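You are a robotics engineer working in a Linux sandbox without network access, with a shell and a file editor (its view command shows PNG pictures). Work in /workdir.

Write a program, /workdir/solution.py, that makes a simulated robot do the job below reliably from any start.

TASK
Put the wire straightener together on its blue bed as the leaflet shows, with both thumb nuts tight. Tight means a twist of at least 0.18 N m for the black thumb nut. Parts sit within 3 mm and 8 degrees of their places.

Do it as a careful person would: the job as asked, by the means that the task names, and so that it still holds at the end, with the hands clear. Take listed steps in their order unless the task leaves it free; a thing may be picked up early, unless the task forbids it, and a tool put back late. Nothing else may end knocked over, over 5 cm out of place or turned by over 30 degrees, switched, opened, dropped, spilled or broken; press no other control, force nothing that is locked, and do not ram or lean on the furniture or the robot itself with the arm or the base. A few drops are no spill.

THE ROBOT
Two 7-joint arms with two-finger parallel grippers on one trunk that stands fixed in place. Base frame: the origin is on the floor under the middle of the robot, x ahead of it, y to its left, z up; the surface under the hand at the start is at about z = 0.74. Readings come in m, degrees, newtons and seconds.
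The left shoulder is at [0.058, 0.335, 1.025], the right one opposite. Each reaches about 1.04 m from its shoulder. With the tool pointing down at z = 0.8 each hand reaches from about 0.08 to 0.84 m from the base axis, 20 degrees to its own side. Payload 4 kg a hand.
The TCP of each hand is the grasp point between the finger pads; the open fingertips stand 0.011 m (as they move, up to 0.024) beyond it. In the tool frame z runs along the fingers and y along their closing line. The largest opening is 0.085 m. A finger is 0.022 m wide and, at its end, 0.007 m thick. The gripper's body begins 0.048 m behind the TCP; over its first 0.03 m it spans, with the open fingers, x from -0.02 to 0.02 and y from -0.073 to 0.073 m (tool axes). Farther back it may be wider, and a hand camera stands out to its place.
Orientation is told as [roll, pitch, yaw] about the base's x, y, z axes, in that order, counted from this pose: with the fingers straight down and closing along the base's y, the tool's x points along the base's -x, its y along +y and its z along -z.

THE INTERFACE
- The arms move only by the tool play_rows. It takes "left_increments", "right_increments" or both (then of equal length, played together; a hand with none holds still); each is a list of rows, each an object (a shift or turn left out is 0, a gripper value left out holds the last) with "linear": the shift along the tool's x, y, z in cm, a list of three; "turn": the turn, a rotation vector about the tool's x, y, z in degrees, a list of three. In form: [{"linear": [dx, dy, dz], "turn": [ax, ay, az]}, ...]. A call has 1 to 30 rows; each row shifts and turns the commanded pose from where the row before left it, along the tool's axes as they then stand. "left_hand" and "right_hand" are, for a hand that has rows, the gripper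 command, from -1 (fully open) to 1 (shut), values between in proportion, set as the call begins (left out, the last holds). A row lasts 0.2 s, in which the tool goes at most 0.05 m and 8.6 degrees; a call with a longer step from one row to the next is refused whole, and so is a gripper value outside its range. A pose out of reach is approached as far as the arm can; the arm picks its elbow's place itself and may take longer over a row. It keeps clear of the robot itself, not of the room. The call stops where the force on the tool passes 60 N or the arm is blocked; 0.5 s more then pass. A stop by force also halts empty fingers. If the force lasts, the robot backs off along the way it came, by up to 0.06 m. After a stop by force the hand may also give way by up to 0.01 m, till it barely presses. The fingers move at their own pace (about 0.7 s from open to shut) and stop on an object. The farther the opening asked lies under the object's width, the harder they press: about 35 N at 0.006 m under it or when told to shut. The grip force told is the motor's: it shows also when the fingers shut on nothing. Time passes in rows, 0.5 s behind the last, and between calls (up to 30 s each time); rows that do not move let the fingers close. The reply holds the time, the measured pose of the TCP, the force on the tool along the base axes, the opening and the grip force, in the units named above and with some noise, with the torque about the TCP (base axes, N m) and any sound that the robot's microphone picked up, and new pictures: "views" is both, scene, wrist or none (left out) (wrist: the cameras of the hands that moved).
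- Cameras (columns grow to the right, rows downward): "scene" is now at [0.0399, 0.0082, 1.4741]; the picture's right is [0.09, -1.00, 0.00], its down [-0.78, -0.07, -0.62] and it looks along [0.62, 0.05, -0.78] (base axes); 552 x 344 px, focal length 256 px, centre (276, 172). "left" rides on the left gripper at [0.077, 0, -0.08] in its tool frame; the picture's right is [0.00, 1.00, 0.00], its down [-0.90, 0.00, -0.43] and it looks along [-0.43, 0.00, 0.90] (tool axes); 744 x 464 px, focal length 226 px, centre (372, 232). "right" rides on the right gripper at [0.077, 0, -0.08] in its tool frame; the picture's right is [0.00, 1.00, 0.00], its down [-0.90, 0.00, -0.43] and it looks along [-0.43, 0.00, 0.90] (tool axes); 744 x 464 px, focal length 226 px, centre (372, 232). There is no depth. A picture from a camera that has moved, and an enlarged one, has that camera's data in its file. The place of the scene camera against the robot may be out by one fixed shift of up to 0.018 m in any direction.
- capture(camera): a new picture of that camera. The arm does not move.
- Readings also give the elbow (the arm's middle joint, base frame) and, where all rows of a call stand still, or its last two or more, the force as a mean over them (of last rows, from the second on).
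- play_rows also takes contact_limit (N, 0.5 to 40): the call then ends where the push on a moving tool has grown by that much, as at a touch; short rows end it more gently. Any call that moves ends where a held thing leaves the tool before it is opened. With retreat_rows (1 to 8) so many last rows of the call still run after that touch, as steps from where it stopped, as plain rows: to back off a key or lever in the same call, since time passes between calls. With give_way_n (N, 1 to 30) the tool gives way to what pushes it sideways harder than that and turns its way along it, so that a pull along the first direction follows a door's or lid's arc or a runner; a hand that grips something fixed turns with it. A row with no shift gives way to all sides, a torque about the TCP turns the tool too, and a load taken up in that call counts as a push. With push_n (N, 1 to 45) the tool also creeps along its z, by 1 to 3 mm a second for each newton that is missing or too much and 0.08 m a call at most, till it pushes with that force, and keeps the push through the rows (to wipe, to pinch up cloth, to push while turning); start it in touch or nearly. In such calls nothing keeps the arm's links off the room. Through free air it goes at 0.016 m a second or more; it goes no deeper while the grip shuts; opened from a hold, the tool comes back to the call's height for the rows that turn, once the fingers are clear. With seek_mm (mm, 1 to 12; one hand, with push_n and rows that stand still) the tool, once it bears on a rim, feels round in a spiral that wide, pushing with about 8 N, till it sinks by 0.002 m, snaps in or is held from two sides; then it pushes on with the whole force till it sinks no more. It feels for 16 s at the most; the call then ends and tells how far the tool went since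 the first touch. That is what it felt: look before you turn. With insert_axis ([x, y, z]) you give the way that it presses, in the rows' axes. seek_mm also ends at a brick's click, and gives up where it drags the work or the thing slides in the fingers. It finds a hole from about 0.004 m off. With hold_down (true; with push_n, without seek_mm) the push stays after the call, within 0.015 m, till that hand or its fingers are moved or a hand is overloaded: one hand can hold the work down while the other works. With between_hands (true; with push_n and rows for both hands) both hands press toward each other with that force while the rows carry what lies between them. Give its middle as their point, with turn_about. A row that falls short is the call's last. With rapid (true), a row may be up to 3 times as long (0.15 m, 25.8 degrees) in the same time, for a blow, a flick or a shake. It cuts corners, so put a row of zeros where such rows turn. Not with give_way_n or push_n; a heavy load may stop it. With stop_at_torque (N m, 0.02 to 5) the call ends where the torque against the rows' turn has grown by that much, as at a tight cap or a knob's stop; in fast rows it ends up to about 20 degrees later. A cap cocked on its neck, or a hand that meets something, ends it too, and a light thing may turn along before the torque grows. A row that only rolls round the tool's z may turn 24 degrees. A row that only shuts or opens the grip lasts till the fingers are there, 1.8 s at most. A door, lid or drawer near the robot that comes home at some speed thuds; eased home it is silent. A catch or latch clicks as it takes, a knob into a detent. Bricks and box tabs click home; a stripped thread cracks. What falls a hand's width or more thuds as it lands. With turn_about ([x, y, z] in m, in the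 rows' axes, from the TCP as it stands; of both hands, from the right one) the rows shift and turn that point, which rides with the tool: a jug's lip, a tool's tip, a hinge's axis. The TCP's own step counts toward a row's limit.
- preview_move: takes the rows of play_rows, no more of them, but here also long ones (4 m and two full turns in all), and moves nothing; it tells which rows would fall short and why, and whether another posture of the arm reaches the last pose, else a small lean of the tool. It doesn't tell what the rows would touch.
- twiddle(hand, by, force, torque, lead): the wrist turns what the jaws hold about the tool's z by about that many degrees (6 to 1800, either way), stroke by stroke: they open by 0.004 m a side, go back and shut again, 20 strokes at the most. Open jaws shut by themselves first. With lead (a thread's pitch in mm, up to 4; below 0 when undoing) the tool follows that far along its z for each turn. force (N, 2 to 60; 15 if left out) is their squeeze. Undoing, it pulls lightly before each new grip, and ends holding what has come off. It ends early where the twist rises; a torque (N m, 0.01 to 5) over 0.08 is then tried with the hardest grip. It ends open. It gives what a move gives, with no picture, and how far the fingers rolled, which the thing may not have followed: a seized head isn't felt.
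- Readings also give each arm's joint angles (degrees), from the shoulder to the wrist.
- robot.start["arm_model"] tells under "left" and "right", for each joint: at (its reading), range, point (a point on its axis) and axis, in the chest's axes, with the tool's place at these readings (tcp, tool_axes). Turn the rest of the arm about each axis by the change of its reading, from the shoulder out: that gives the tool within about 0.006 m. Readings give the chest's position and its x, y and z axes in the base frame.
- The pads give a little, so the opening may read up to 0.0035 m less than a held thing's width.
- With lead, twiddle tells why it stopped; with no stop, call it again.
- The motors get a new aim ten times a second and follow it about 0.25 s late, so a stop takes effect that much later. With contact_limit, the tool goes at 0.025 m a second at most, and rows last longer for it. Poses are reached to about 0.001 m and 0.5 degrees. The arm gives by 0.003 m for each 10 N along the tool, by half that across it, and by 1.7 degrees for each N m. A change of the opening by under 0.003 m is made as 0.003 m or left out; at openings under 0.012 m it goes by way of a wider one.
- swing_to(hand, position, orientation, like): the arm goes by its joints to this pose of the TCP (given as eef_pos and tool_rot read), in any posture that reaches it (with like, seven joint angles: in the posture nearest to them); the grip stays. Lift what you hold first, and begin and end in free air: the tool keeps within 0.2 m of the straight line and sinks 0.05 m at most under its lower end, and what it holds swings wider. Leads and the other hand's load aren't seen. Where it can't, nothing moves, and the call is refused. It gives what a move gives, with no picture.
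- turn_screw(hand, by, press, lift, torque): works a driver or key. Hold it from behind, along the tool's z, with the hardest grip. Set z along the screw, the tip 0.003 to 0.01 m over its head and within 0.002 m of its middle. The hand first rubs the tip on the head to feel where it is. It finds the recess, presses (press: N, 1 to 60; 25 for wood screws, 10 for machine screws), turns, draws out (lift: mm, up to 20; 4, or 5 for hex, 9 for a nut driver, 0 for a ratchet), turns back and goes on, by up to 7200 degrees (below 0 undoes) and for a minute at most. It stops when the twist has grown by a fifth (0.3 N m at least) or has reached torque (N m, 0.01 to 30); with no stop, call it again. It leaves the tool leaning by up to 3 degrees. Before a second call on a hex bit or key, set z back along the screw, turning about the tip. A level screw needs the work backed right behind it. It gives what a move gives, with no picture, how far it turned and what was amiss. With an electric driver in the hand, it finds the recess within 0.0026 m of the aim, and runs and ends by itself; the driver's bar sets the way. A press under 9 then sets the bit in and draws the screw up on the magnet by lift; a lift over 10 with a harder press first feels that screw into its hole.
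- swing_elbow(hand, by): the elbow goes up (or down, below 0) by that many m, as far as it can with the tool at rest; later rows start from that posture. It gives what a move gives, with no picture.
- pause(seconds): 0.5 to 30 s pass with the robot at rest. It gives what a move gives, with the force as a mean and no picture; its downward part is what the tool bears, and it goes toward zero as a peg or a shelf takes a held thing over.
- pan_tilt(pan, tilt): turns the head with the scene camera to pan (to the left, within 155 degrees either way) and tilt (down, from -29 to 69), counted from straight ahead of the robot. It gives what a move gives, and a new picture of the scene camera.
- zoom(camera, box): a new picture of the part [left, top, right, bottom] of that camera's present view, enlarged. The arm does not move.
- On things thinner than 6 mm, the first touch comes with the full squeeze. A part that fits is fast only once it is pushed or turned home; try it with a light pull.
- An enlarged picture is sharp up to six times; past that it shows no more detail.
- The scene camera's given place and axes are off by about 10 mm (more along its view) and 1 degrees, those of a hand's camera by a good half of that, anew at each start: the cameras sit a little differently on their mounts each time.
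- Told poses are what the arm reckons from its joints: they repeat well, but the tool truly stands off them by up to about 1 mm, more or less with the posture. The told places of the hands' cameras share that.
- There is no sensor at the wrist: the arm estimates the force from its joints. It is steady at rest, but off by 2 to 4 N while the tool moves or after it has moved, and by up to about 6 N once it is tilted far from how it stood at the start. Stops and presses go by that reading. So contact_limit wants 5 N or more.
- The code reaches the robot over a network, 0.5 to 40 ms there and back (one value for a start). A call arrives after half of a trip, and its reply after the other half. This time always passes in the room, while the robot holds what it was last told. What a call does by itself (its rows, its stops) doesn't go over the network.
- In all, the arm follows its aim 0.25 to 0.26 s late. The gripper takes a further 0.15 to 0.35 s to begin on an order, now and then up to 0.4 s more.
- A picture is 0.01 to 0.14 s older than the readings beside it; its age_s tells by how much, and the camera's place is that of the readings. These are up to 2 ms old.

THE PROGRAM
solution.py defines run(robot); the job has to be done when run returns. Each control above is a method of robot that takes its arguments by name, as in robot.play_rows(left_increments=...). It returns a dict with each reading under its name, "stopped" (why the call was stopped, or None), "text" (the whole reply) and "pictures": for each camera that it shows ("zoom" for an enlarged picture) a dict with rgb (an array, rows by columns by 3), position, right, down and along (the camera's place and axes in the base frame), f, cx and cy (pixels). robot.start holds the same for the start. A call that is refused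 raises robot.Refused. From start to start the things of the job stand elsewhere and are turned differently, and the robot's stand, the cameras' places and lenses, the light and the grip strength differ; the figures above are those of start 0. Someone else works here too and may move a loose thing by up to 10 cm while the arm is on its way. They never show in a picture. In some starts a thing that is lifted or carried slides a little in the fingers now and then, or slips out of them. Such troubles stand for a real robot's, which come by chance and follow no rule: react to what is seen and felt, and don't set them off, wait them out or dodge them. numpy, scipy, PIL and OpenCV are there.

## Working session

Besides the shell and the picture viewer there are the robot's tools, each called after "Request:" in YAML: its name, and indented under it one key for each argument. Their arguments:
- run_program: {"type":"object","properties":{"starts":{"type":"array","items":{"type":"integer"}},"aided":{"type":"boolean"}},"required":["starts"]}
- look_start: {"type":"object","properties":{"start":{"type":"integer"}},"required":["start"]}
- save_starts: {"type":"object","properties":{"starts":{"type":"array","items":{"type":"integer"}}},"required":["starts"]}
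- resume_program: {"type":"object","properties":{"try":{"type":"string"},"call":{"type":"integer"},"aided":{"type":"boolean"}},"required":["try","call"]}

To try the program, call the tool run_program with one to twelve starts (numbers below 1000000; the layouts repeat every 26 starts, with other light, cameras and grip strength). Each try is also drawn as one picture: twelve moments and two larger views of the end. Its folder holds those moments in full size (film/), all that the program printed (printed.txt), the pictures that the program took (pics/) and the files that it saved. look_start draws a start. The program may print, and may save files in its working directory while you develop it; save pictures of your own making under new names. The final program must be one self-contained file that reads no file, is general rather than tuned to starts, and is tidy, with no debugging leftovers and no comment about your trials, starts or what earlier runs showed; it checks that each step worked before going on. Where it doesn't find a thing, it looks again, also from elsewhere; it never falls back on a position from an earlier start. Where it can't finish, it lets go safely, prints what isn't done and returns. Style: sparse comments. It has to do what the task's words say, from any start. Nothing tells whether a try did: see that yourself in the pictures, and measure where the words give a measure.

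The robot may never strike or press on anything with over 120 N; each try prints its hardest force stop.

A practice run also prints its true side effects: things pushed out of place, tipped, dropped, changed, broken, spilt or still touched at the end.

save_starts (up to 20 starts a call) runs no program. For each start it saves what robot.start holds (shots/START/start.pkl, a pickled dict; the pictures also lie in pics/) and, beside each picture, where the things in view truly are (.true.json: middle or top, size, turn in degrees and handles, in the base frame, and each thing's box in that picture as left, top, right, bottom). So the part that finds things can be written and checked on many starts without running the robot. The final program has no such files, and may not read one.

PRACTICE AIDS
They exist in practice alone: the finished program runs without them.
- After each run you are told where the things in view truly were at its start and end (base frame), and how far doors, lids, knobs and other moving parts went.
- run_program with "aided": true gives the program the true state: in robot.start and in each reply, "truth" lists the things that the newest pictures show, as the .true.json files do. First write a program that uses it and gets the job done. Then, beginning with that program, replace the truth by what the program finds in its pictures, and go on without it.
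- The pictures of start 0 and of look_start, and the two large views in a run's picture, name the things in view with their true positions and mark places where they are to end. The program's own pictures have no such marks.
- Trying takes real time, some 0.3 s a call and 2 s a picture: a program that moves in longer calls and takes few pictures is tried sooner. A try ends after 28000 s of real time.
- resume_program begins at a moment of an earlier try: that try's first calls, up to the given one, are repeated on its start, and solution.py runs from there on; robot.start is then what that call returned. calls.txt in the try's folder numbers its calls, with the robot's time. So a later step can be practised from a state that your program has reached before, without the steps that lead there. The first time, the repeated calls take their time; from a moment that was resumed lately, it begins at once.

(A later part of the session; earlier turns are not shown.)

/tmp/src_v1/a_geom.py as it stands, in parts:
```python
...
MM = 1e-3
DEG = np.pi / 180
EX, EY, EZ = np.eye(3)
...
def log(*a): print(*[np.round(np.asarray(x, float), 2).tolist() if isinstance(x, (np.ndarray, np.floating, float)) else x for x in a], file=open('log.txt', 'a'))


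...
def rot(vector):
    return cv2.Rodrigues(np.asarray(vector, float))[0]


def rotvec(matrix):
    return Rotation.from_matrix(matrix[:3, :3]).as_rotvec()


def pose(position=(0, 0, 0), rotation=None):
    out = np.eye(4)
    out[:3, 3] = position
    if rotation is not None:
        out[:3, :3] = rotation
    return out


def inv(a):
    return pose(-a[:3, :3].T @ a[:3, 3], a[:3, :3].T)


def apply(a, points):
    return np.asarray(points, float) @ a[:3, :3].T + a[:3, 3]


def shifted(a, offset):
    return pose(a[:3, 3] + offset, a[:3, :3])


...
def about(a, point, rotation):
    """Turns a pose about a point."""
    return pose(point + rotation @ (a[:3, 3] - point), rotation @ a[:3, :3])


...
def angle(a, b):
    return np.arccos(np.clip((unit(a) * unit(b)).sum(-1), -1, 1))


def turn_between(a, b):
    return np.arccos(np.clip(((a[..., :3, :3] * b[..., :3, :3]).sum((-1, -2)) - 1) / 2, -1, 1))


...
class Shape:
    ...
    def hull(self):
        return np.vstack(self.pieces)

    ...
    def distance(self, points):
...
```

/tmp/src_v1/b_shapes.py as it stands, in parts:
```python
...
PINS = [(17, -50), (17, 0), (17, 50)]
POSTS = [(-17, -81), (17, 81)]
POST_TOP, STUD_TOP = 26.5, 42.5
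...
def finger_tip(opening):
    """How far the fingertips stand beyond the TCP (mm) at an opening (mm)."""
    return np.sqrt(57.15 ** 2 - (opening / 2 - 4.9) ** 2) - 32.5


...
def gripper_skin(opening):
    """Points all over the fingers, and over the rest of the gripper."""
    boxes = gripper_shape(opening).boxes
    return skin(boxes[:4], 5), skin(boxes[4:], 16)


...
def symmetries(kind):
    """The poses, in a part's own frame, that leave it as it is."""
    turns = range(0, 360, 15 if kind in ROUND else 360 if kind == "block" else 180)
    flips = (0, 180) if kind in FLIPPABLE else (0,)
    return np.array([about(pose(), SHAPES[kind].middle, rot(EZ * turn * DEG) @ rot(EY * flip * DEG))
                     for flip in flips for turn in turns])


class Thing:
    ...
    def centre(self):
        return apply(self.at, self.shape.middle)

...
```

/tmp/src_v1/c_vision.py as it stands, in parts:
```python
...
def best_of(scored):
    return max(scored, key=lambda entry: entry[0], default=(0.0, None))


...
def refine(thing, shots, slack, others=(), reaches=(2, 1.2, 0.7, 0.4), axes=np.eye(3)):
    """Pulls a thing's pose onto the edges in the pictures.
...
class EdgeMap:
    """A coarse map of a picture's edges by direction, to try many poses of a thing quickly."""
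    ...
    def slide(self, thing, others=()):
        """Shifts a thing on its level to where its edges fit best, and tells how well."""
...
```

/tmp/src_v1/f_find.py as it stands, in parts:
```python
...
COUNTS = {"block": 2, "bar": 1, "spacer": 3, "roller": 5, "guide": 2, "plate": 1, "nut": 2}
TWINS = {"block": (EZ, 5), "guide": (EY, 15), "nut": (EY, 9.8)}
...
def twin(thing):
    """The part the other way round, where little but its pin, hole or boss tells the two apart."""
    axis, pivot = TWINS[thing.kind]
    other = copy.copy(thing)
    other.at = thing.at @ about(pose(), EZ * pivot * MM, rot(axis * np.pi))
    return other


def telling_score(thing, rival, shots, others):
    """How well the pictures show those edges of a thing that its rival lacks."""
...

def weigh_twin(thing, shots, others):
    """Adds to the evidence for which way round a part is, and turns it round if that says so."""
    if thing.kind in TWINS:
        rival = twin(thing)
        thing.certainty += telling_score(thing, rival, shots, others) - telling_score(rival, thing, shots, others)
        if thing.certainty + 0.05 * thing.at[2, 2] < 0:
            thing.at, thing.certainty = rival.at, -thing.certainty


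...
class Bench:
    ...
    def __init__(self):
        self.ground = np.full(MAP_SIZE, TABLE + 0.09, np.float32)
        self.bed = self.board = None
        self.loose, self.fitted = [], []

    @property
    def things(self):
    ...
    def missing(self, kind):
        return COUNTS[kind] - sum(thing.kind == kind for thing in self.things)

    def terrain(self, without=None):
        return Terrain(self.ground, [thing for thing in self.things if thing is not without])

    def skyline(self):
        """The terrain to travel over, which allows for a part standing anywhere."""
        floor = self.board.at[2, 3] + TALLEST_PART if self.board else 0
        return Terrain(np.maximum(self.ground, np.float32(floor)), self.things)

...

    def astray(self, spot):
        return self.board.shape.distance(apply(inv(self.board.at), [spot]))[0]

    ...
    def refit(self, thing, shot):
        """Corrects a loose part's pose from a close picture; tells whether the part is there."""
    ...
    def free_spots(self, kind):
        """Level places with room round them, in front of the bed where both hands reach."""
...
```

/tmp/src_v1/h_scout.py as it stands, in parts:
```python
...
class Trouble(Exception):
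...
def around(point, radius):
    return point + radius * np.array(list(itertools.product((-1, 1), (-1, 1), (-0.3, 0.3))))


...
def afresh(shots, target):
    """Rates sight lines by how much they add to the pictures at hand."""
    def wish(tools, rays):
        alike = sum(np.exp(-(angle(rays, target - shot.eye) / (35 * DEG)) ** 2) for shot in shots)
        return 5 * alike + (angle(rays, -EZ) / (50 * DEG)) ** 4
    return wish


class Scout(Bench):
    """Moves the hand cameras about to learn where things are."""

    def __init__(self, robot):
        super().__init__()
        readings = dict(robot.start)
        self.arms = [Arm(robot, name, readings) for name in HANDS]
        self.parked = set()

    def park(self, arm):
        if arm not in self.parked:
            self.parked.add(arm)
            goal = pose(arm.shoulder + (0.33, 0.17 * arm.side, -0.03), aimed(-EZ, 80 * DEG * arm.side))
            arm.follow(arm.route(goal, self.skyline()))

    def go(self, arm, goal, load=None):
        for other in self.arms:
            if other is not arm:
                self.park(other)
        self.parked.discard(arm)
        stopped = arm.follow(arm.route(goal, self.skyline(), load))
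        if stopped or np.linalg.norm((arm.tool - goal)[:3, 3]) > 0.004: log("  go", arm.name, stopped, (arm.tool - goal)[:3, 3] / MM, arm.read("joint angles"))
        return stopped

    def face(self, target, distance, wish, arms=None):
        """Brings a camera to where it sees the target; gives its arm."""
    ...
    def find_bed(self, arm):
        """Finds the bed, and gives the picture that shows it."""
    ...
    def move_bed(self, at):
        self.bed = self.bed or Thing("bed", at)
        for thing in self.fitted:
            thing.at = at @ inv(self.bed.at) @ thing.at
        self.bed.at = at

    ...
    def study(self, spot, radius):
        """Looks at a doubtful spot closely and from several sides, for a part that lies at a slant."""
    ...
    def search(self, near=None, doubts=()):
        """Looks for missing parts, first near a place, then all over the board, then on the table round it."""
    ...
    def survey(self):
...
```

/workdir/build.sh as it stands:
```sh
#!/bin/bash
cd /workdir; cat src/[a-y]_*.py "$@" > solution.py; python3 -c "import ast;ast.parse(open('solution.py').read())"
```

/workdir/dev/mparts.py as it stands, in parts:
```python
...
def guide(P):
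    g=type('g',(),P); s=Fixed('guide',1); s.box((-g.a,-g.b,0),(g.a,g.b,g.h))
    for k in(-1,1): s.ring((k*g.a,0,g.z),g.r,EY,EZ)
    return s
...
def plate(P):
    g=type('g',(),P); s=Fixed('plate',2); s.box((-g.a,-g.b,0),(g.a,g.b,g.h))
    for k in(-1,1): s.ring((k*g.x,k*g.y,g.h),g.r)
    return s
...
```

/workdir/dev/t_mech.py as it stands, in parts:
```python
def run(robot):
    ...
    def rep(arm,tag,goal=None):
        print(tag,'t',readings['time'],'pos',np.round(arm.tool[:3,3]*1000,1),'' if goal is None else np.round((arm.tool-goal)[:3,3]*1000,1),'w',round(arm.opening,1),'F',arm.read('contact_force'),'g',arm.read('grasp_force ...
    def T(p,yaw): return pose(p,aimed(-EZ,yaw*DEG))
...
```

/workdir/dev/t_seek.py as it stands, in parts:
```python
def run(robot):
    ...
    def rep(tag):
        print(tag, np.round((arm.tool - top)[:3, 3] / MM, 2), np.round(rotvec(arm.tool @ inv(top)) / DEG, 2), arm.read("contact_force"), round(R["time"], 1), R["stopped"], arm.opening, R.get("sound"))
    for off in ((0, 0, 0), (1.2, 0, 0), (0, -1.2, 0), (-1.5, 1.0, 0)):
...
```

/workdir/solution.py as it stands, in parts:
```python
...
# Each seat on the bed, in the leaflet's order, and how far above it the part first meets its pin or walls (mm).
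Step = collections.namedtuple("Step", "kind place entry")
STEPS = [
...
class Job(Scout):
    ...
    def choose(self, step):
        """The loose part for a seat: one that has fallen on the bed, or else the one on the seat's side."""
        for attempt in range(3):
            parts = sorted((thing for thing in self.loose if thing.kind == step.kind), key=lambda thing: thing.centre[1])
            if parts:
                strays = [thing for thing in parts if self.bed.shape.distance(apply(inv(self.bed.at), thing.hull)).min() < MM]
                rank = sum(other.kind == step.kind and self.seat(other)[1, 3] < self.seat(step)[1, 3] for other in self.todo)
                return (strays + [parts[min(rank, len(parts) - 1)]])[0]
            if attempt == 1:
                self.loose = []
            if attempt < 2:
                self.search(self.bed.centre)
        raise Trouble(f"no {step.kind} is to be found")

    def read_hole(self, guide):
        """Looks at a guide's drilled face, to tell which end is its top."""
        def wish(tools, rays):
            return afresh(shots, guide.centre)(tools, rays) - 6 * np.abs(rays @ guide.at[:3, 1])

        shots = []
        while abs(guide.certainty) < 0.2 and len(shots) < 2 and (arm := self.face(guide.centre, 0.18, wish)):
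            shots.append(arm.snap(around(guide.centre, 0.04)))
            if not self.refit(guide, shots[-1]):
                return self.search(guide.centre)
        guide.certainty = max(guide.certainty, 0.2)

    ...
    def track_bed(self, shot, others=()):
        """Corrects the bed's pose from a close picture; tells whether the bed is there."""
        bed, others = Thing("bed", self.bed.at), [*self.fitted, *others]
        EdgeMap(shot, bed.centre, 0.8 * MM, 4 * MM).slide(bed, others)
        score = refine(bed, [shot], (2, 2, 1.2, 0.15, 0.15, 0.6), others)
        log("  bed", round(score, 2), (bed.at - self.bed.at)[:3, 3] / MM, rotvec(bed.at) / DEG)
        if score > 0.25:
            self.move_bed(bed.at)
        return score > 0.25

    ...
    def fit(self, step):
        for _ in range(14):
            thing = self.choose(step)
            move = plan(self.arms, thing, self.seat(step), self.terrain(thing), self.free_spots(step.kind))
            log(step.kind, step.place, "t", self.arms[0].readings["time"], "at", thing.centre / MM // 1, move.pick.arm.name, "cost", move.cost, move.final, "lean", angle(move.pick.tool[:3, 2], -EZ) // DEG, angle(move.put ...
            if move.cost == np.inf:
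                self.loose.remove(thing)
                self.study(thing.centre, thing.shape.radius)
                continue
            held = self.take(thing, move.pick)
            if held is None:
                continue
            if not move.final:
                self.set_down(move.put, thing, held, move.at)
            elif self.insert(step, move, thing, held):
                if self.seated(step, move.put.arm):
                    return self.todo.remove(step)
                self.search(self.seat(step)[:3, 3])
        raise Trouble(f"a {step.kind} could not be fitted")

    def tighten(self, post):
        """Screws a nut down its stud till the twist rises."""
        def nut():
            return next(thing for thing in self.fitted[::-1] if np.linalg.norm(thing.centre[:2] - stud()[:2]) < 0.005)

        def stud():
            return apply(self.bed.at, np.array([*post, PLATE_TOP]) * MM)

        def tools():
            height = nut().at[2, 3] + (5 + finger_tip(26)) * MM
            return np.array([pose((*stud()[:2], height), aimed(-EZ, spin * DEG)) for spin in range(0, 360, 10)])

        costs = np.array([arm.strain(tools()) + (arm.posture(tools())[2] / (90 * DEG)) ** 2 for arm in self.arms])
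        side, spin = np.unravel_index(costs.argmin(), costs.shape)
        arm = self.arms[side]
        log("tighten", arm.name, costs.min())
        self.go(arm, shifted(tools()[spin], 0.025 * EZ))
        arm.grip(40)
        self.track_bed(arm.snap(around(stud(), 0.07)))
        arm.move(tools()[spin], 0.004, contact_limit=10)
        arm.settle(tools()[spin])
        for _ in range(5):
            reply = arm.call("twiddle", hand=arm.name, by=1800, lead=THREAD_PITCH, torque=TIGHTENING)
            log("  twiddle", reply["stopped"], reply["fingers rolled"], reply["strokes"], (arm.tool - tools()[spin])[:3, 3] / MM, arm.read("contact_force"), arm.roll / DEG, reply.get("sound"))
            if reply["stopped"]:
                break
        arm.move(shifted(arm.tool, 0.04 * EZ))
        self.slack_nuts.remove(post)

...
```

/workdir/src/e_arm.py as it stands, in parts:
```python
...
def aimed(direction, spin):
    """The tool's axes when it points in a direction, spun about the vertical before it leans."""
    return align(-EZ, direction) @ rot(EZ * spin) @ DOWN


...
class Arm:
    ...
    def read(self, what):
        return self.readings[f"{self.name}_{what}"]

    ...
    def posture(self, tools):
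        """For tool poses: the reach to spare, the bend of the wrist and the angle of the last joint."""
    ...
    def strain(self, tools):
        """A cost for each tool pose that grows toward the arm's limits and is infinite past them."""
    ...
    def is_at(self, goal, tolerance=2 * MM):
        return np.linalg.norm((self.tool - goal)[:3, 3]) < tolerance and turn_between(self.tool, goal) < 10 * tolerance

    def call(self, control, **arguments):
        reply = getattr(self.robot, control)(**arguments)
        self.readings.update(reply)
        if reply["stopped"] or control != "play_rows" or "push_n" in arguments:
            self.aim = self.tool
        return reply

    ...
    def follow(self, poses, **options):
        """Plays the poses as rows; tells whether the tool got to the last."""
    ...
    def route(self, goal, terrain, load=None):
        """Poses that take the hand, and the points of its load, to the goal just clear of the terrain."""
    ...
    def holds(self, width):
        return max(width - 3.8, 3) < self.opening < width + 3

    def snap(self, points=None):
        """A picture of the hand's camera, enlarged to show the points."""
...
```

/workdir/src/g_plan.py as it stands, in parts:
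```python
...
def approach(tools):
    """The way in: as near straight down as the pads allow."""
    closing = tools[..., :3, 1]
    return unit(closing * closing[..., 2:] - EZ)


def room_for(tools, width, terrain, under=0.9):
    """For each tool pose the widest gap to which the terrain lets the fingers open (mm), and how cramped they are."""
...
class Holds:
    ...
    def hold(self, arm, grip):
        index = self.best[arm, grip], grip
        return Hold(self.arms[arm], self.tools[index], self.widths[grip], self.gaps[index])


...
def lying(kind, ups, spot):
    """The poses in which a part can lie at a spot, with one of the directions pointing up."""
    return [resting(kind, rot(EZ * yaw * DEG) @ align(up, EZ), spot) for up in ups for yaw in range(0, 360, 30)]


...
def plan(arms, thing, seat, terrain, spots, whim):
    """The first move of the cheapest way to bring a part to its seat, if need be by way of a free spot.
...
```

```bash
cd /workdir; cat > src/i_job.py <<'EOF'


# ---------------------------------------------------------------- the job

# Each seat on the bed, in the leaflet's order, and how far above it the part first meets its pin or walls (mm).
Step = collections.namedtuple("Step", "kind place entry")
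STEPS = [
    *(Step("block", (-22.6, y, 0), 5) for y in (-25, 25)),
    Step("bar", (-45.2, 0, 0), 10),
    *(Step("spacer", (x, y, 0), 26) for x, y in PINS),
    *(Step("roller", (x, y, 10), 16) for x, y in PINS),
    *(Step("roller", (-16.4, y, 10), 16) for y in (-25, 25)),
    *(Step("guide", (0, y, 0), 9) for y in (-110, 110)),
    Step("plate", (0, 0, POST_TOP), 16),
    *(Step("nut", (x, y, 37.5), 5) for x, y in POSTS),
]
PLATE_TOP, THREAD_PITCH, TIGHTENING = POST_TOP + 6, 1.0, 0.3
SIX_WAYS = (EZ, -EZ, EX, -EX, EY, -EY)


class Load:
    """A part in the fingers, with its pose in the tool frame."""

    def __init__(self, hold, thing, held):
        self.arm, self.width, self.gap, self.thing, self.held = hold.arm, hold.width, hold.gap, thing, held

    @property
    def present(self):
        return self.arm.holds(self.width)

    def tool_for(self, at):
        return at @ inv(self.held)

    def measure(self, shot, others):
        """Finds how the part sits between the fingers; tells whether it could be made out."""
        thing, axes, expected = self.thing, shot.tool[:3, :3], shot.tool @ self.held
        thing.at = expected
        score = refine(thing, [shot], (1.5, 0.5, 1.2, 2, 3, 2), others, axes=axes)
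        if score < 0.45 or np.linalg.norm(thing.centre - apply(expected, thing.shape.middle)) > 2 * MM:
            pinch, tries = apply(shot.tool, EZ * (finger_tip(self.width) - 4) * MM), [(score + 0.03, thing.at)]
            for sink, swing in itertools.product((0, 2, 4, 7, 10), (0, -8, 8, -18, 18, -30, 30)):
                thing.at = shifted(about(expected, pinch, rot(axes[:, 1] * swing * DEG)), -EZ * sink * MM)
                tries.append((refine(thing, [shot], (1.5, 0.5, 3, 2, 8, 2), others, axes=axes), thing.at))
            log("  SLID?", score, best_of(tries)[0])
            score, thing.at = best_of(tries)
        log("  in hand", round(score, 2), (thing.centre - apply(expected, thing.shape.middle)) @ axes / MM, rotvec(thing.at @ inv(expected)) @ axes / DEG)
        if score > 0.3:
            self.held = inv(shot.tool) @ thing.at
        return score > 0.3


class Job(Scout):
    def __init__(self, robot):
        super().__init__(robot)
        self.load, self.tight = None, set()

    def seat(self, step):
        return self.bed.at @ pose(np.array(step.place) * MM)

    def candidates(self, step):
        """The loose parts for a seat: first any that lies on the bed, then those on the seat's side."""
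        for attempt in range(3):
            parts = sorted((thing for thing in self.loose if thing.kind == step.kind), key=lambda thing: thing.centre[1])
            if parts:
                rank = sum(other.kind == step.kind and other not in self.seats
                           and self.seat(other)[1, 3] < self.seat(step)[1, 3] for other in STEPS)
                return sorted(parts, key=lambda thing: (not self.on_bed(thing), abs(parts.index(thing) - rank)))
            if attempt == 1:
                self.loose = []
            if attempt < 2:
                self.search(self.bed.centre)
        raise Trouble(f"no {step.kind} is to be found")

    def read_hole(self, guide):
        """Looks at a guide's drilled face, to tell which end is its top."""
        shots = []
        while abs(guide.certainty) < 0.2 and len(shots) < 2 and (arm := self.face(guide.centre, 0.18, telling(shots, guide))):
            shots.append(arm.snap(around(guide.centre, 0.04)))
            if not self.refit(guide, shots[-1]):
                return self.search(guide.centre)
        guide.certainty = max(guide.certainty, 0.2)

    def take(self, thing, hold):
        """Picks a part up, unless things turn out not to be as thought."""
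        arm, way, grip = hold.arm, approach(hold.tool), inv(thing.at) @ hold.tool
        if not self.go(arm, shifted(hold.tool, -0.05 * way), tolerance=0.02):
            return
        arm.grip(hold.width + 26)
        if not self.refit(thing, arm.snap(around(thing.centre, thing.shape.radius + 0.015))):
            return self.search(thing.centre)
        if thing.kind == "guide" and thing.certainty < 0.2:
            return self.read_hole(thing)
        tools = thing.at @ symmetries(thing.kind) @ grip
        tool = tools[turn_between(tools, hold.tool).argmin()]
        (gap,), _ = room_for(tool[None], hold.width, self.terrain(thing), 0.5)
        log("  shift", (tool - hold.tool)[:3, 3] / MM, turn_between(tool, hold.tool) / DEG, "gap", gap)
        if not gap or turn_between(tool, hold.tool) > 8 * DEG or arm.strain(tool[None])[0] == np.inf:
            return

        arm.grip(hold.width + 2 * gap)
        fingers = apply(tool, gripper_skin(hold.width)[0])
        above = shifted(tool, -way * np.clip(thing.hull[:, 2].max() - fingers[:, 2].min() + 3 * MM, 5 * MM, 0.04))
        if arm.move(above, 0.01, contact_limit=10):
            arm.move(tool, 0.004, contact_limit=10)
        self.loose.remove(thing)
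        miss = (inv(arm.tool) @ tool)[:3, 3]
        if np.linalg.norm(miss) < 2.5 * MM:
            arm.grip(0)
            log("  shut", miss / MM, arm.opening, hold.width, arm.read("contact_force"), arm.read("grasp_force"))
            if arm.holds(hold.width):
                self.load = Load(hold._replace(gap=gap), thing, shifted(inv(grip), miss * (1, 0, 1)))
                return
            arm.grip(hold.width + 2 * gap)
        log("  MISSED", miss / MM, arm.readings["stopped"])
        arm.move(shifted(tool, -0.05 * way))
        self.search(thing.centre)

    def carry(self, at):
        """Brings the held part to a pose; tells whether it got there."""
        load = self.load
        points = apply(load.held, np.vstack([load.thing.shape.hull, load.thing.shape.points]))
        return self.go(load.arm, load.tool_for(at), points) and load.present

    def let_go(self):
        load, self.load = self.load, None
        load.arm.grip(load.width + 2 * load.gap)
        load.arm.move(shifted(load.arm.aim, -0.045 * approach(load.arm.aim)), 0.012)

    def lose(self):
        """Looks for the part that has slipped from the fingers."""
        arm, self.load = self.load.arm, None
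        log("  LOST", arm.tool[:3, 3] / MM)
        arm.grip(30)
        self.search(arm.tool[:3, 3])

    def free_places(self):
        """Poses on free spots in which the held part can be set down, the best first."""
        load, kind = self.load, self.load.thing.kind
        ups = SIX_WAYS[:2] if kind == "plate" else SIX_WAYS
        rests = np.array([at for spot in self.free_spots(kind) for at in lying(kind, ups, spot)])
        lifts = np.repeat([0, 3, 6, 12], len(rests))
        places = np.tile(rests, (4, 1, 1))
        places[:, 2, 3] += lifts * MM
        tools = places @ inv(load.held)
        cost = load.arm.strain(tools) + lifts + (angle(tools[:, :3, 2], -EZ) / (30 * DEG)) ** 2
        cost += 0.2 * turn_between(tools, load.arm.tool) + 3 * np.linalg.norm((tools - load.arm.tool)[:, :3, 3], axis=1)
        some = np.isfinite(cost)
        cost[some] += np.minimum(room_for(tools[some], load.width, self.terrain())[1], 50)
        return places[cost.argsort()]

    def set_down(self, at=None):
        """Puts the held part down on the board or the table, and looks how it came to lie."""
        load, arm, thing = self.load, self.load.arm, self.load.thing
        for attempt in range(4):
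            if not load.present:
                return self.lose()
            if attempt or at is None:
                at = self.free_places()[attempt]
            if self.carry(shifted(at, 0.012 * EZ)):
                load.measure(arm.snap(around(at[:3, 3], thing.shape.radius + 0.02)), self.things)
                if room_for(load.tool_for(at)[None], load.width, self.terrain(), -1)[0][0]:
                    break
        arm.move(shifted(load.tool_for(at), -0.5 * MM * EZ), 0.002, contact_limit=6)
        log("  down", (arm.tool @ load.held - at)[:3, 3] / MM, arm.readings["stopped"] and arm.readings["stopped"][:30])
        self.let_go()
        thing.at, thing.tumbled = at, False
        self.loose.append(thing)
        if not self.refit(thing, arm.snap(around(thing.centre, thing.shape.radius + 0.02))):
            self.search(thing.centre)

    def track_bed(self, shot, others=()):
        """Corrects the bed's pose from a close picture; tells whether the bed is there."""
        bed, others = Thing("bed", self.bed.at), [*self.fitted, *others]
        EdgeMap(shot, bed.centre, 0.8 * MM, 4 * MM).slide(bed, others)
        score = refine(bed, [shot], (2, 2, 1.2, 0.15, 0.15, 0.6), others)
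        log("  bed", round(score, 2), (bed.at - self.bed.at)[:3, 3] / MM, rotvec(bed.at) / DEG)
        if score > 0.3:
            self.move_bed(bed.at)
        return score > 0.3

    def lower(self, goal, entry):
        """Lets the held part down to a tool pose, feeling for the way in if it catches; tells whether it's in."""
        def short():
            return (arm.tool - goal)[2, 3] / MM

        arm = self.load.arm
        arm.move(shifted(goal, EZ * (entry + 3) * MM))
        arm.move(shifted(goal, -EZ * (3 if self.load.thing.kind == "nut" else 1) * MM), 0.003, contact_limit=8)
        log("  short", (arm.tool - goal)[:3, 3] / MM, arm.read("contact_force"), "gap", self.load.gap, arm.readings["stopped"] and arm.readings["stopped"][:30])
        if 2.5 < short() < entry + 3 and self.load.present:
            arm.play([{}] * 3, push_n=10, seek_mm=2.5, insert_axis=(-arm.tool[2, :3]).tolist())
            log("  SEEK", (arm.tool - goal)[:3, 3] / MM, arm.read("contact_force"), arm.readings["stopped"])
        return short() < max(2.5, entry - 10)

    def insert(self, step, move):
        """Brings the held part to its seat; tells whether it left the fingers there."""
        load, arm, thing = self.load, self.load.arm, self.load.thing
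        play = 1.4 * MM * (step.kind == "block")  # a block goes in behind its stop and is then pushed up to it
        place = shifted(inv(self.bed.at) @ move.at, -EX * play)
        entry = step.entry + step.place[2] - (apply(place, thing.shape.middle) - thing.shape.middle)[2] / MM
        for _ in range(4):
            if not self.carry(shifted(self.bed.at @ place, EZ * (entry + 7) * MM)):
                break
            shot = arm.snap(around(self.seat(step)[:3, 3] + EZ * step.entry * MM, thing.shape.radius + 0.03))
            measured = load.measure(shot, self.things)
            if not self.track_bed(shot, [thing]):
                self.set_down()
                self.find_bed(arm)
                return False
            goal = load.tool_for(self.bed.at @ place)
            (gap,), _ = room_for(goal[None], load.width, self.terrain(), -0.5)
            if not (measured and gap and arm.strain(goal[None])[0] < np.inf):
                log("  NO ROOM", measured, gap)
                break
            load.gap = gap
            if self.lower(goal, entry) or not load.present:
                if play:
                    arm.move(shifted(arm.aim, self.bed.at[:3, 0] * 1.5 * play))
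                self.let_go()
                return True
            log("  BLOCKED")
        self.set_down()
        return False

    def seated(self, step, arm, height=None):
        """Looks whether a part sits the right way round on its seat, from up to three sides, and takes note of it."""
        thing, shots, found = Thing(step.kind, self.seat(step)), [], False
        self.seats.pop(step, None)
        while arm and len(shots) < 3:
            shots.append(arm.snap(around(thing.centre, thing.shape.radius + 0.03)))
            thing.at = self.seat(step)
            self.track_bed(shots[-1], [thing])
            thing.at = self.seat(step)
            score = refine(thing, shots[-1:], (1, 1, 1.5 if step.kind == "nut" else 0.3, 1, 1, 2), self.things, (1.2, 0.7, 0.4))
            off = (inv(self.seat(step)) @ thing.at)[:3, 3] / MM
            if score > 0.35 and np.linalg.norm(off[:2]) < 2:
                found = True
                thing.certainty += evidence(thing, shots[-1:], self.things)
            log("  seated", round(score, 2), round(thing.certainty, 2), off, rotvec(inv(self.seat(step)) @ thing.at) / DEG)
            if found and abs(thing.certainty) > 0.15:
                break
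            arm = self.face(thing.centre, 0.18, telling(shots, thing))
        if found and thing.certainty > -0.15:
            self.seats[step] = thing
        return step in self.seats

    def choose(self, step, failures):
        """The next part to move for a seat, and its move."""
        for thing in self.candidates(step):
            move = plan(self.arms, thing, self.seat(step), self.terrain(thing), self.free_spots(step.kind), 0.7 * failures)
            log(step.kind, step.place, "t", self.arms[0].readings["time"], "at", thing.centre / MM // 1, move.pick.arm.name, "cost", move.cost, move.final, "lean", angle(move.pick.tool[:3, 2], -EZ) // DEG, angle(move.put.tool[:3, 2], -EZ) // DEG)
            if move.cost < np.inf:
                return thing, move
        return thing, None

    def fit(self, step):
        for attempt in range(16):
            thing, move = self.choose(step, max(attempt - 2, 0))
            if not move:
                self.loose.remove(thing)
                self.study(thing.centre, thing.shape.radius)
                continue
            self.take(thing, move.pick)
            if self.load and not move.final:
                self.set_down(move.at)
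            elif self.load and self.insert(step, move):
                if self.seated(step, move.put.arm):
                    return
                self.search(self.seat(step)[:3, 3])
        raise Trouble(f"a {step.kind} could not be fitted")

    def nut_height(self, step, arm):
        """Measures from the side how far a nut stands above the plate (mm), or gives None."""
        nut = self.seats.pop(step)
        shot = arm.snap(around(nut.centre, 0.05))
        self.track_bed(shot, [nut])
        tries = []
        for height in range(0, 10):
            trial = Thing("nut", self.bed.at @ pose(np.array([*step.place[:2], PLATE_TOP + height]) * MM))
            tries.append((refine(trial, [shot], (0.15, 0.15, 1, 0.3, 0.3, 1), self.things, (1, 0.6, 0.4)), trial))
        score, trial = best_of(tries)
        self.seats[step] = trial if score > 0.3 else nut
        height = (inv(self.bed.at) @ trial.at)[2, 3] / MM - PLATE_TOP
        log("  nut height", score, height)
        return height if score > 0.3 else None

    def tighten(self, step):
        """Screws a nut down till the twist has twice risen to the mark and the nut is seen to sit on the plate."""
        def tools():
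            stud = apply(self.bed.at, np.array([*step.place[:2], 0]) * MM)
            spot = (*stud[:2], self.seats[step].at[2, 3] + (7 + finger_tip(26)) * MM)
            return np.array([pose(spot, aimed(rot(EY * -lean * DEG) @ -EZ, spin * DEG))
                             for lean in (0, 3, 6) for spin in range(0, 360, 10)])

        costs = np.array([arm.strain(tools()) + (arm.posture(tools())[2] / (90 * DEG)) ** 2 for arm in self.arms])
        costs += (angle(tools()[:, :3, 2], -EZ) / DEG) ** 2
        side, choice = np.unravel_index(costs.argmin(), costs.shape)
        arm, rises = self.arms[side], 0
        log("tighten", arm.name, costs.min(), arm.readings["time"])
        for _ in range(10):
            self.go(arm, shifted(tools()[choice], 0.02 * EZ))
            arm.grip(40)
            height = self.nut_height(step, arm)
            if rises >= 2 and height is not None and height < 1.5:
                return self.tight.add(step)
            if not arm.move(tools()[choice], 0.004, contact_limit=10):
                log("  NOT THERE", (arm.tool - tools()[choice])[:3, 3] / MM)
                continue
            if rises >= 2:
                log("  UNDO")
                arm.call("twiddle", hand=arm.name, by=-360, lead=-THREAD_PITCH, force=40)
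                rises = 0
            else:
                reply = arm.call("twiddle", hand=arm.name, by=1800, lead=THREAD_PITCH, torque=TIGHTENING)
                log("  twiddle", reply["stopped"], reply["fingers rolled"], reply["strokes"], (arm.tool - tools()[choice])[:3, 3] / MM, arm.read("contact_force"), arm.roll / DEG, reply.get("heard"), reply["time"])
                rises = rises + 1 if "twist" in (reply["stopped"] or "") else 0
            arm.grip(40)
            arm.move(shifted(arm.aim, 0.02 * EZ))
        raise Trouble("a nut could not be tightened")

    def assemble(self):
        self.survey()
        log("survey", self.arms[0].readings["time"], {kind: self.missing(kind) for kind in COUNTS if self.missing(kind)})
        for step in STEPS:
            self.fit(step)
            if step.kind == "nut":
                self.tighten(step)

    def withdraw(self):
        if self.load:
            self.set_down()
        for arm in self.arms:
            self.park(arm)


def run(robot):
    job = Job(robot)
    try:
        job.assemble()
    except (Trouble, robot.Refused) as trouble:
        print("Stopped:", trouble)
        print("Not fitted:", ", ".join(step.kind for step in STEPS if step not in job.seats) or "none")
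        print("Nuts not tight:", len(POSTS) - len(job.tight))
    job.withdraw()
    log("END", job.arms[0].readings["time"])
EOF
python3 - <<'EOF'
def sub(path, old, new, count=1):
    s = open(path).read()
    assert old in s, (path, old)
    open(path, 'w').write(s.replace(old, new, count))
p='src/f_find.py'
sub(p, '''def weigh_twin(thing, shots, others):
    """Adds to the evidence for which way round a part is, and turns it round if that says so."""
    if thing.kind in TWINS:
        rival = twin(thing)
        thing.certainty += telling_score(thing, rival, shots, others) - telling_score(rival, thing, shots, others)
        if thing.certainty + 0.05 * thing.at[2, 2] < 0:
            thing.at, thing.certainty = rival.at, -thing.certainty
''', '''def evidence(thing, shots, others):
    """How much the pictures speak for a part being this way round (-1 to 1)."""
    if thing.kind not in TWINS:
        return 1.0
    return telling_score(thing, twin(thing), shots, others) - telling_score(twin(thing), thing, shots, others)


def weigh_twin(thing, shots, others):
    """Adds to the evidence for which way round a part is, and turns it round if that says so."""
    thing.certainty += evidence(thing, shots, others)
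    if thing.certainty + 0.05 * thing.at[2, 2] < 0:
        thing.at, thing.certainty = twin(thing).at, -thing.certainty
''')
sub(p, '''        self.loose, self.fitted = [], []

''', '''        self.loose, self.seats = [], {}

    @property
    def fitted(self):
        return list(self.seats.values())

''')
sub(p, '''    def astray(self, spot):''', '''    def on_bed(self, thing):
        return self.bed.shape.distance(apply(inv(self.bed.at), thing.hull)).min() < MM

    def astray(self, spot):''')
p='src/h_scout.py'
sub(p, '''class Scout(Bench):''', '''def telling(shots, thing):
    """Rates sight lines on a part: fresh ones, and for a guide those that meet its drilled face."""
    def wish(tools, rays):
        return afresh(shots, thing.centre)(tools, rays) - 6 * (thing.kind == "guide") * np.abs(rays @ thing.at[:3, 1])
    return wish


class Scout(Bench):''')
sub(p, '''    def go(self, arm, goal, load=None):
        for other in self.arms:
            if other is not arm:
                self.park(other)
        self.parked.discard(arm)
        stopped = arm.follow(arm.route(goal, self.skyline(), load))
        if stopped or np.linalg.norm((arm.tool - goal)[:3, 3]) > 0.004: log("  go", arm.name, stopped, (arm.tool - goal)[:3, 3] / MM, arm.read("joint angles"))
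        return stopped
''', '''    def go(self, arm, goal, load=None, tolerance=5 * MM):
        """Takes a hand to a pose, with the other one out of the way; tells whether it arrived."""
        for other in self.arms:
            if other is not arm:
                self.park(other)
        self.parked.discard(arm)
        for _ in range(2):
            if arm.follow(arm.route(goal, self.skyline(), load)): break
            log("  GO", arm.name, arm.readings["stopped"], (arm.tool - goal)[:3, 3] / MM, turn_between(arm.tool, goal) / DEG, arm.read("joint angles"))
            if arm.readings["stopped"] and load is not None:
                break
        return arm.is_at(goal, tolerance)
''')
EOF
./build.sh
```

```text
(no output)
```

Request:
run_program:
  starts: [1,12,0,5]
  aided: true

```text
start 1: the program ran to its end; ended at 999 s after 190 calls; force stops 0; side effects: none; picture: runs/017_start1/film.png
truly, at the start (base frame, m): slide block middle [0.611, 0.094, 0.771], turned -63.0 degrees; white wire guide middle [0.558, -0.101, 0.773], turned -145.0 degrees; slide block middle [0.629, 0.325, 0.771], turned -90.0 degrees; white wire guide middle [0.63, -0.286, 0.773], turned 39.0 degrees; brass spacer middle [0.858, -0.019, 0.763], turned 91.0 degrees; brass spacer middle [0.732, 0.452, 0.763], turned 44.0 degrees; brass spacer middle [0.772, 0.453, 0.763], turned 9.0 degrees; grooved roller middle [0.799, 0.223, 0.765], turned -9.0 degrees; grooved roller middle [0.679, 0.232, 0.765], turned 15.0 degrees; grooved roller middle [0.714, 0.311, 0.765], turned -72.0 degrees; grooved roller middle [0.741, 0.38, 0.765], turned 122.0 degrees; grooved roller middle [0.66, 0.465, 0.765], turned 175.0 degrees; red setting bar middle [0.7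, -0.13, 0.771], turned -90.0 degrees; yellow keeper plate middle [0.8, -0.23, 0.773], turned -90.0 degrees; black thumb nut middle [0.735, -0.232, 0.766], turned -65.0 degrees; black thumb nut middle [0.672, -0.273, 0.766], turned 129.0 degrees
truly, at the end (base frame, m): slide block middle [0.682, 0.035, 0.788], turned -89.0 degrees; white wire guide middle [0.558, -0.101, 0.773], turned -145.0 degrees; slide block middle [0.678, 0.087, 0.791], turned -90.0 degrees; white wire guide middle [0.63, -0.286, 0.773], turned 39.0 degrees; brass spacer middle [0.858, -0.019, 0.763], turned 91.0 degrees; grooved roller middle [0.799, 0.223, 0.765], turned -9.0 degrees; grooved roller middle [0.679, 0.232, 0.765], turned 15.0 degrees; grooved roller middle [0.714, 0.311, 0.765], turned -72.0 degrees; grooved roller middle [0.741, 0.38, 0.765], turned 122.0 degrees; grooved roller middle [0.66, 0.465, 0.765], turned 175.0 degrees; red setting bar middle [0.7, -0.13, 0.771], turned -90.0 degrees; yellow keeper plate middle [0.8, -0.23, 0.773], turned -90.0 degrees; black thumb nut middle [0.735, -0.232, 0.766], turned -65.0 degrees; black thumb nut middle [0.672, -0.273, 0.766], turned 129.0 degrees; green cloth middle [0.692, -0.562, 0.759], its own corners [[0.79, -0.643, 0.741], [0.701, -0.503, 0.744], [0.735, -0.471, 0.758], [0.56, -0.664, 0.741]], 31% lying open
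Stopped: a block could not be fitted
Not fitted: block, bar, spacer, spacer, spacer, roller, roller, roller, roller, roller, guide, guide, plate, nut, nut
Nuts not tight: 2

start 12: the program ran to its end; ended at 1409 s after 418 calls; force stops 0; side effects: none; picture: runs/017_start12/film.png
truly, at the start (base frame, m): slide block middle [0.6, 0.403, 0.771], turned 120.0 degrees; white wire guide middle [0.547, -0.029, 0.773], turned -118.0 degrees; slide block middle [0.568, 0.243, 0.771], turned -136.0 degrees; white wire guide middle [0.499, -0.024, 0.773], turned 151.0 degrees; brass spacer middle [0.684, 0.164, 0.763], turned -145.0 degrees; brass spacer middle [0.667, 0.428, 0.763], turned -85.0 degrees; brass spacer middle [0.724, 0.353, 0.763], turned -9.0 degrees; grooved roller middle [0.756, 0.171, 0.765], turned -95.0 degrees; grooved roller middle [0.612, 0.173, 0.765], turned -5.0 degrees; grooved roller middle [0.788, 0.375, 0.765], turned 136.0 degrees; grooved roller middle [0.775, 0.235, 0.765], turned -90.0 degrees; grooved roller middle [0.641, 0.273, 0.765], turned 37.0 degrees; red setting bar middle [0.65, -0.18, 0.771], turned -90.0 degrees; yellow keeper plate middle [0.75, -0.28, 0.773], turned -90.0 degrees; black thumb nut middle [0.634, -0.418, 0.766], turned 16.0 degrees; black thumb nut middle [0.683, -0.3, 0.766], turned 147.0 degrees
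truly, at the end (base frame, m): slide block middle [0.631, 0.035, 0.788], turned -90.0 degrees; white wire guide middle [0.655, -0.1, 0.79], turned -90.0 degrees; slide block middle [0.632, -0.015, 0.788], turned -90.0 degrees; white wire guide middle [0.655, 0.12, 0.79], turned -90.0 degrees; grooved roller middle [0.672, -0.04, 0.792], turned -2.0 degrees; grooved roller middle [0.639, -0.016, 0.792], turned 94.0 degrees; grooved roller middle [0.672, 0.06, 0.792], turned 62.0 degrees; grooved roller middle [0.672, 0.01, 0.792], turned -120.0 degrees; grooved roller middle [0.636, 0.034, 0.792], turned 136.0 degrees; red setting bar middle [0.609, 0.01, 0.788], turned -90.0 degrees; yellow keeper plate middle [0.656, 0.009, 0.804], turned -90.0 degrees; black thumb nut middle [0.638, -0.071, 0.815], turned 3.0 degrees; black thumb nut middle [0.672, 0.091, 0.815], turned -161.0 degrees; green cloth middle [0.642, -0.612, 0.759], its own corners [[0.74, -0.693, 0.741], [0.651, -0.553, 0.744], [0.685, -0.521, 0.758], [0.51, -0.714, 0.741]], 31% lying open

start 0: the program ran to its end; ended at 1566 s after 460 calls; force stops 0; side effects: none; picture: runs/017_start0/film.png
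truly, at the start (base frame, m): slide block middle [0.488, -0.133, 0.771], turned 35.0 degrees; white wire guide middle [0.533, -0.154, 0.773], turned 31.0 degrees; slide block middle [0.539, 0.257, 0.771], turned -144.0 degrees; white wire guide middle [0.524, -0.058, 0.773], turned -36.0 degrees; brass spacer middle [0.683, 0.225, 0.763], turned 75.0 degrees; brass spacer middle [0.565, 0.43, 0.763], turned -16.0 degrees; brass spacer middle [0.57, 0.383, 0.763], turned 136.0 degrees; grooved roller middle [0.706, 0.129, 0.765], turned -104.0 degrees; grooved roller middle [0.576, 0.335, 0.765], turned 3.0 degrees; grooved roller middle [0.66, 0.433, 0.765], turned 92.0 degrees; grooved roller middle [0.696, 0.331, 0.765], turned 156.0 degrees; grooved roller middle [0.724, 0.384, 0.765], turned -15.0 degrees; red setting bar middle [0.721, 0.033, 0.771], turned -161.0 degrees; yellow keeper plate middle [0.7, -0.28, 0.773], turned -90.0 degrees; black thumb nut middle [0.809, -0.334, 0.748], turned 75.0 degrees; black thumb nut middle [0.558, -0.4, 0.766], turned 163.0 degrees
truly, at the end (base frame, m): slide block middle [0.582, -0.014, 0.788], turned -90.0 degrees; white wire guide middle [0.605, -0.099, 0.79], turned 90.0 degrees; slide block middle [0.582, 0.035, 0.788], turned -91.0 degrees; white wire guide middle [0.605, 0.12, 0.79], turned -90.0 degrees; grooved roller middle [0.622, -0.04, 0.792], turned 151.0 degrees; grooved roller middle [0.622, 0.011, 0.792], turned -27.0 degrees; grooved roller middle [0.622, 0.06, 0.792], turned 77.0 degrees; grooved roller middle [0.589, -0.014, 0.792], turned 106.0 degrees; grooved roller middle [0.587, 0.035, 0.792], turned 152.0 degrees; red setting bar middle [0.559, 0.01, 0.788], turned -90.0 degrees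; yellow keeper plate middle [0.606, 0.009, 0.804], turned -90.0 degrees; black thumb nut middle [0.622, 0.091, 0.815], turned -106.0 degrees; black thumb nut middle [0.588, -0.071, 0.815], turned 135.0 degrees; green cloth middle [0.593, -0.612, 0.759], its own corners [[0.691, -0.692, 0.741], [0.601, -0.553, 0.744], [0.635, -0.521, 0.758], [0.461, -0.714, 0.741]], 31% lying open

start 5: the program ran to its end; ended at 1336 s after 413 calls; force stops 0; side effects: none; picture: runs/017_start5/film.png
truly, at the start (base frame, m): slide block middle [0.529, 0.31, 0.771], turned -90.0 degrees; white wire guide middle [0.456, 0.017, 0.773], turned 31.0 degrees; slide block middle [0.529, 0.375, 0.771], turned -90.0 degrees; white wire guide middle [0.424, -0.112, 0.75], turned -10.0 degrees; brass spacer middle [0.706, 0.144, 0.763], turned -85.0 degrees; brass spacer middle [0.707, 0.353, 0.763], turned -54.0 degrees; brass spacer middle [0.655, 0.434, 0.763], turned -2.0 degrees; grooved roller middle [0.748, 0.266, 0.765], turned 102.0 degrees; grooved roller middle [0.731, 0.431, 0.765], turned 62.0 degrees; grooved roller middle [0.557, 0.463, 0.765], turned -47.0 degrees; grooved roller middle [0.778, 0.506, 0.756], turned -94.0 degrees; grooved roller middle [0.68, 0.494, 0.765], turned 81.0 degrees; red setting bar middle [0.604, -0.105, 0.771], turned 137.0 degrees; yellow keeper plate middle [0.7, -0.18, 0.773], turned -90.0 degrees; black thumb nut middle [0.573, -0.186, 0.766], turned 66.0 degrees; black thumb nut middle [0.634, -0.281, 0.766], turned -134.0 degrees
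truly, at the end (base frame, m): slide block middle [0.582, 0.086, 0.788], turned -90.0 degrees; white wire guide middle [0.605, 0.221, 0.79], turned 90.0 degrees; slide block middle [0.582, 0.135, 0.788], turned -90.0 degrees; brass spacer middle [0.622, 0.06, 0.78], turned -95.0 degrees; brass spacer middle [0.622, 0.11, 0.78], turned -83.0 degrees; brass spacer middle [0.622, 0.16, 0.78], turned 22.0 degrees; grooved roller middle [0.622, 0.06, 0.792], turned 70.0 degrees; grooved roller middle [0.589, 0.135, 0.792], turned 122.0 degrees; grooved roller middle [0.622, 0.111, 0.792], turned -31.0 degrees; grooved roller middle [0.589, 0.086, 0.792], turned -64.0 degrees; grooved roller middle [0.622, 0.16, 0.792], turned 50.0 degrees; red setting bar middle [0.559, 0.11, 0.788], turned 90.0 degrees; yellow keeper plate middle [0.606, 0.109, 0.804], turned -90.0 degrees; black thumb nut middle [0.622, 0.191, 0.815], turned -4.0 degrees; black thumb nut middle [0.588, 0.029, 0.815], turned -77.0 degrees; green cloth middle [0.593, -0.512, 0.759], its own corners [[0.691, -0.592, 0.741], [0.601, -0.453, 0.744], [0.635, -0.421, 0.758], [0.461, -0.614, 0.741]], 31% lying open
```

```bash
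cd /workdir; grep -n -A60 "^survey" runs/017_start1/log.txt | cut -c1-200 | head -70
```

```text
24:survey 195.6 {}
25-block (-22.6, -25, 0) t 195.6 at [610.0, 93.0, 770.0] left cost 0.81 True lean 0.0 0.0
26-refit block 0.84 1.35
27-  shift [-0.42, -0.02, -0.03] 0.26 gap 6.0
28-  shut [0.14, 0.22, -0.16] 20.1 20 [0.3, 1.1, 1.4] 43.6
29-  in hand 0.85 [0.68, -0.53, -0.39] [-0.09, 0.97, 1.02]
30-  bed 0.89 [-0.15, -0.34, 0.26] [-0.06, -0.07, 0.03]
31-  short [0.17, 0.55, -0.3] [-0.1, 1.0, 0.2] gap 6.0 stopped in row 4 (left hand): 
32-  bed 0.91 [0.01, 0.1, -0.09] [-0.05, -0.02, 0.02]
33-  seated 0.82 0.54 [0.35, -0.31, 0.23] [-0.21, -0.88, 0.4]
34-block (-22.6, 25, 0) t 256.2 at [628.0, 324.0, 770.0] left cost 0.82 True lean 0.0 0.0
35-  GO left None [-1.07, -1.72, 0.78] 0.62 [32.2, 63.0, 71.5, 77.5, -58.9, 80.2, 37.1]
36-refit block 0.79 1.22
37-  shift [0.26, -0.06, -0.02] 0.07 gap 6.0
38-  shut [0.23, 1.09, -0.1] 20.1 20 [0.8, 1.2, 0.1] 44.0
39-  GO left None [1.38, -1.63, 8.78] 0.76 [41.7, 70.8, 68.5, 49.2, -62.0, 86.5, 3.4]
40-  GO left stopped in row 1 (left hand): the held thing left the tool; the commanded pose is now the measured one [1.68, -1.43, 9.18] 0.85 [41.7, 70.7, 68.3, 49.2, -61.7, 86.4, 3.3]
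41-  LOST [681.9, 83.2, 827.7]
42-  spot [677.0, 87.0, 783.0] block 0.65 -0.0
43-block (-22.6, 25, 0) t 282.0 at [674.0, 87.0, 788.0] right cost 17.5 False lean 50.0 39.0
44-refit block 0.68 -0.0
45-  shift [29.42, 1.81, -0.01] 179.92 gap 0.0
46-block (-22.6, 25, 0) t 323.8 at [678.0, 89.0, 788.0] left cost 17.43 False lean 50.0 39.0
47-refit block 0.23 0.17
48-  GO left None [-0.26, -2.42, -14.35] 32.74 [42.2, 63.1, 97.9, 53.8, -84.2, 110.4, -175.5]
49-  spot [677.0, 87.0, 783.0] block 0.58 -0.0
50-block (-22.6, 25, 0) t 380.6 at [674.0, 88.0, 788.0] left cost 17.68 False lean 51.0 39.0
51-refit block 0.3 0.2
52-  GO left None [0.32, 0.17, -3.21] 7.1 [42.7, 64.0, 103.8, 58.8, -85.9, 117.4, -175.7]
53-  spot [677.0, 87.0, 783.0] block 0.55 -0.0
54-block (-22.6, 25, 0) t 440.8 at [672.0, 87.0, 787.0] right cost 18.18 False lean 50.0 39.0
55-refit block 0.66 -0.0
56-  shift [40.5, 2.13, 0.01] 179.62 gap 0.0
57-block (-22.6, 25, 0) t 481.1 at [678.0, 89.0, 787.0] left cost 19.12 False lean 59.0 30.0
58-refit block 0.13 0.01
59-  GO left None [-0.79, -0.26, -2.91] 7.47 [42.9, 64.1, 104.2, 59.2, -86.2, 117.2, -175.2]
60-  spot [677.0, 87.0, 783.0] block 0.55 -0.0
61-block (-22.6, 25, 0) t 548.3 at [672.0, 87.0, 787.0] left cost 19.67 False lean 38.0 51.0
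62-refit block 0.28 0.14
63-  GO left None [-1.43, 0.68, -8.43] 18.58 [36.3, 62.5, 94.1, 43.0, -83.7, 117.4, -175.2]
64-  spot [677.0, 87.0, 783.0] block 0.6 -0.0
65-block (-22.6, 25, 0) t 606.3 at [674.0, 86.0, 788.0] right cost 20.12 False lean 59.0 30.0
66-refit block 0.64 -0.0
67-  shift [47.56, 2.35, -0.05] 178.73 gap 0.0
68-block (-22.6, 25, 0) t 646.4 at [676.0, 89.0, 787.0] right cost 19.9 False lean 50.0 39.0
69-refit block 0.77 -0.0
70-  shift [36.02, -2.9, 0.03] 178.99 gap 0.0
71-block (-22.6, 25, 0) t 678.0 at [678.0, 87.0, 788.0] right cost 19.82 False lean 50.0 39.0
72-refit block 0.74 -0.0
73-  shift [25.43, 2.19, -0.03] 179.18 gap 0.0
74-block (-22.6, 25, 0) t 709.6 at [678.0, 89.0, 787.0] right cost 18.75 False lean 59.0 30.0
75-refit block 0.15 0.02
76-  GO left None [1.7, 0.99, -0.85] 0.44 [24.7, 48.9, 35.1, 39.3, -37.9, 96.2, 135.1]
77-  spot [677.0, 87.0, 783.0] block 0.55 -0.0
78-block (-22.6, 25, 0) t 756.6 at [675.0, 88.0, 788.0] left cost 20.39 False lean 50.0 39.0
79-refit block 0.28 0.13
80-  GO left None [-0.11, 0.23, -4.01] 7.36 [42.8, 64.2, 104.1, 58.9, -86.2, 117.4, -175.5]
81-  spot [677.0, 87.0, 783.0] block 0.54 -0.0
82-block (-22.6, 25, 0) t 816.5 at [672.0, 87.0, 787.0] left cost 21.39 False lean 50.0 39.0
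83-refit block 0.7 -0.0
84-  shift [29.18, 1.1, -0.01] 179.44 gap 0.0
```

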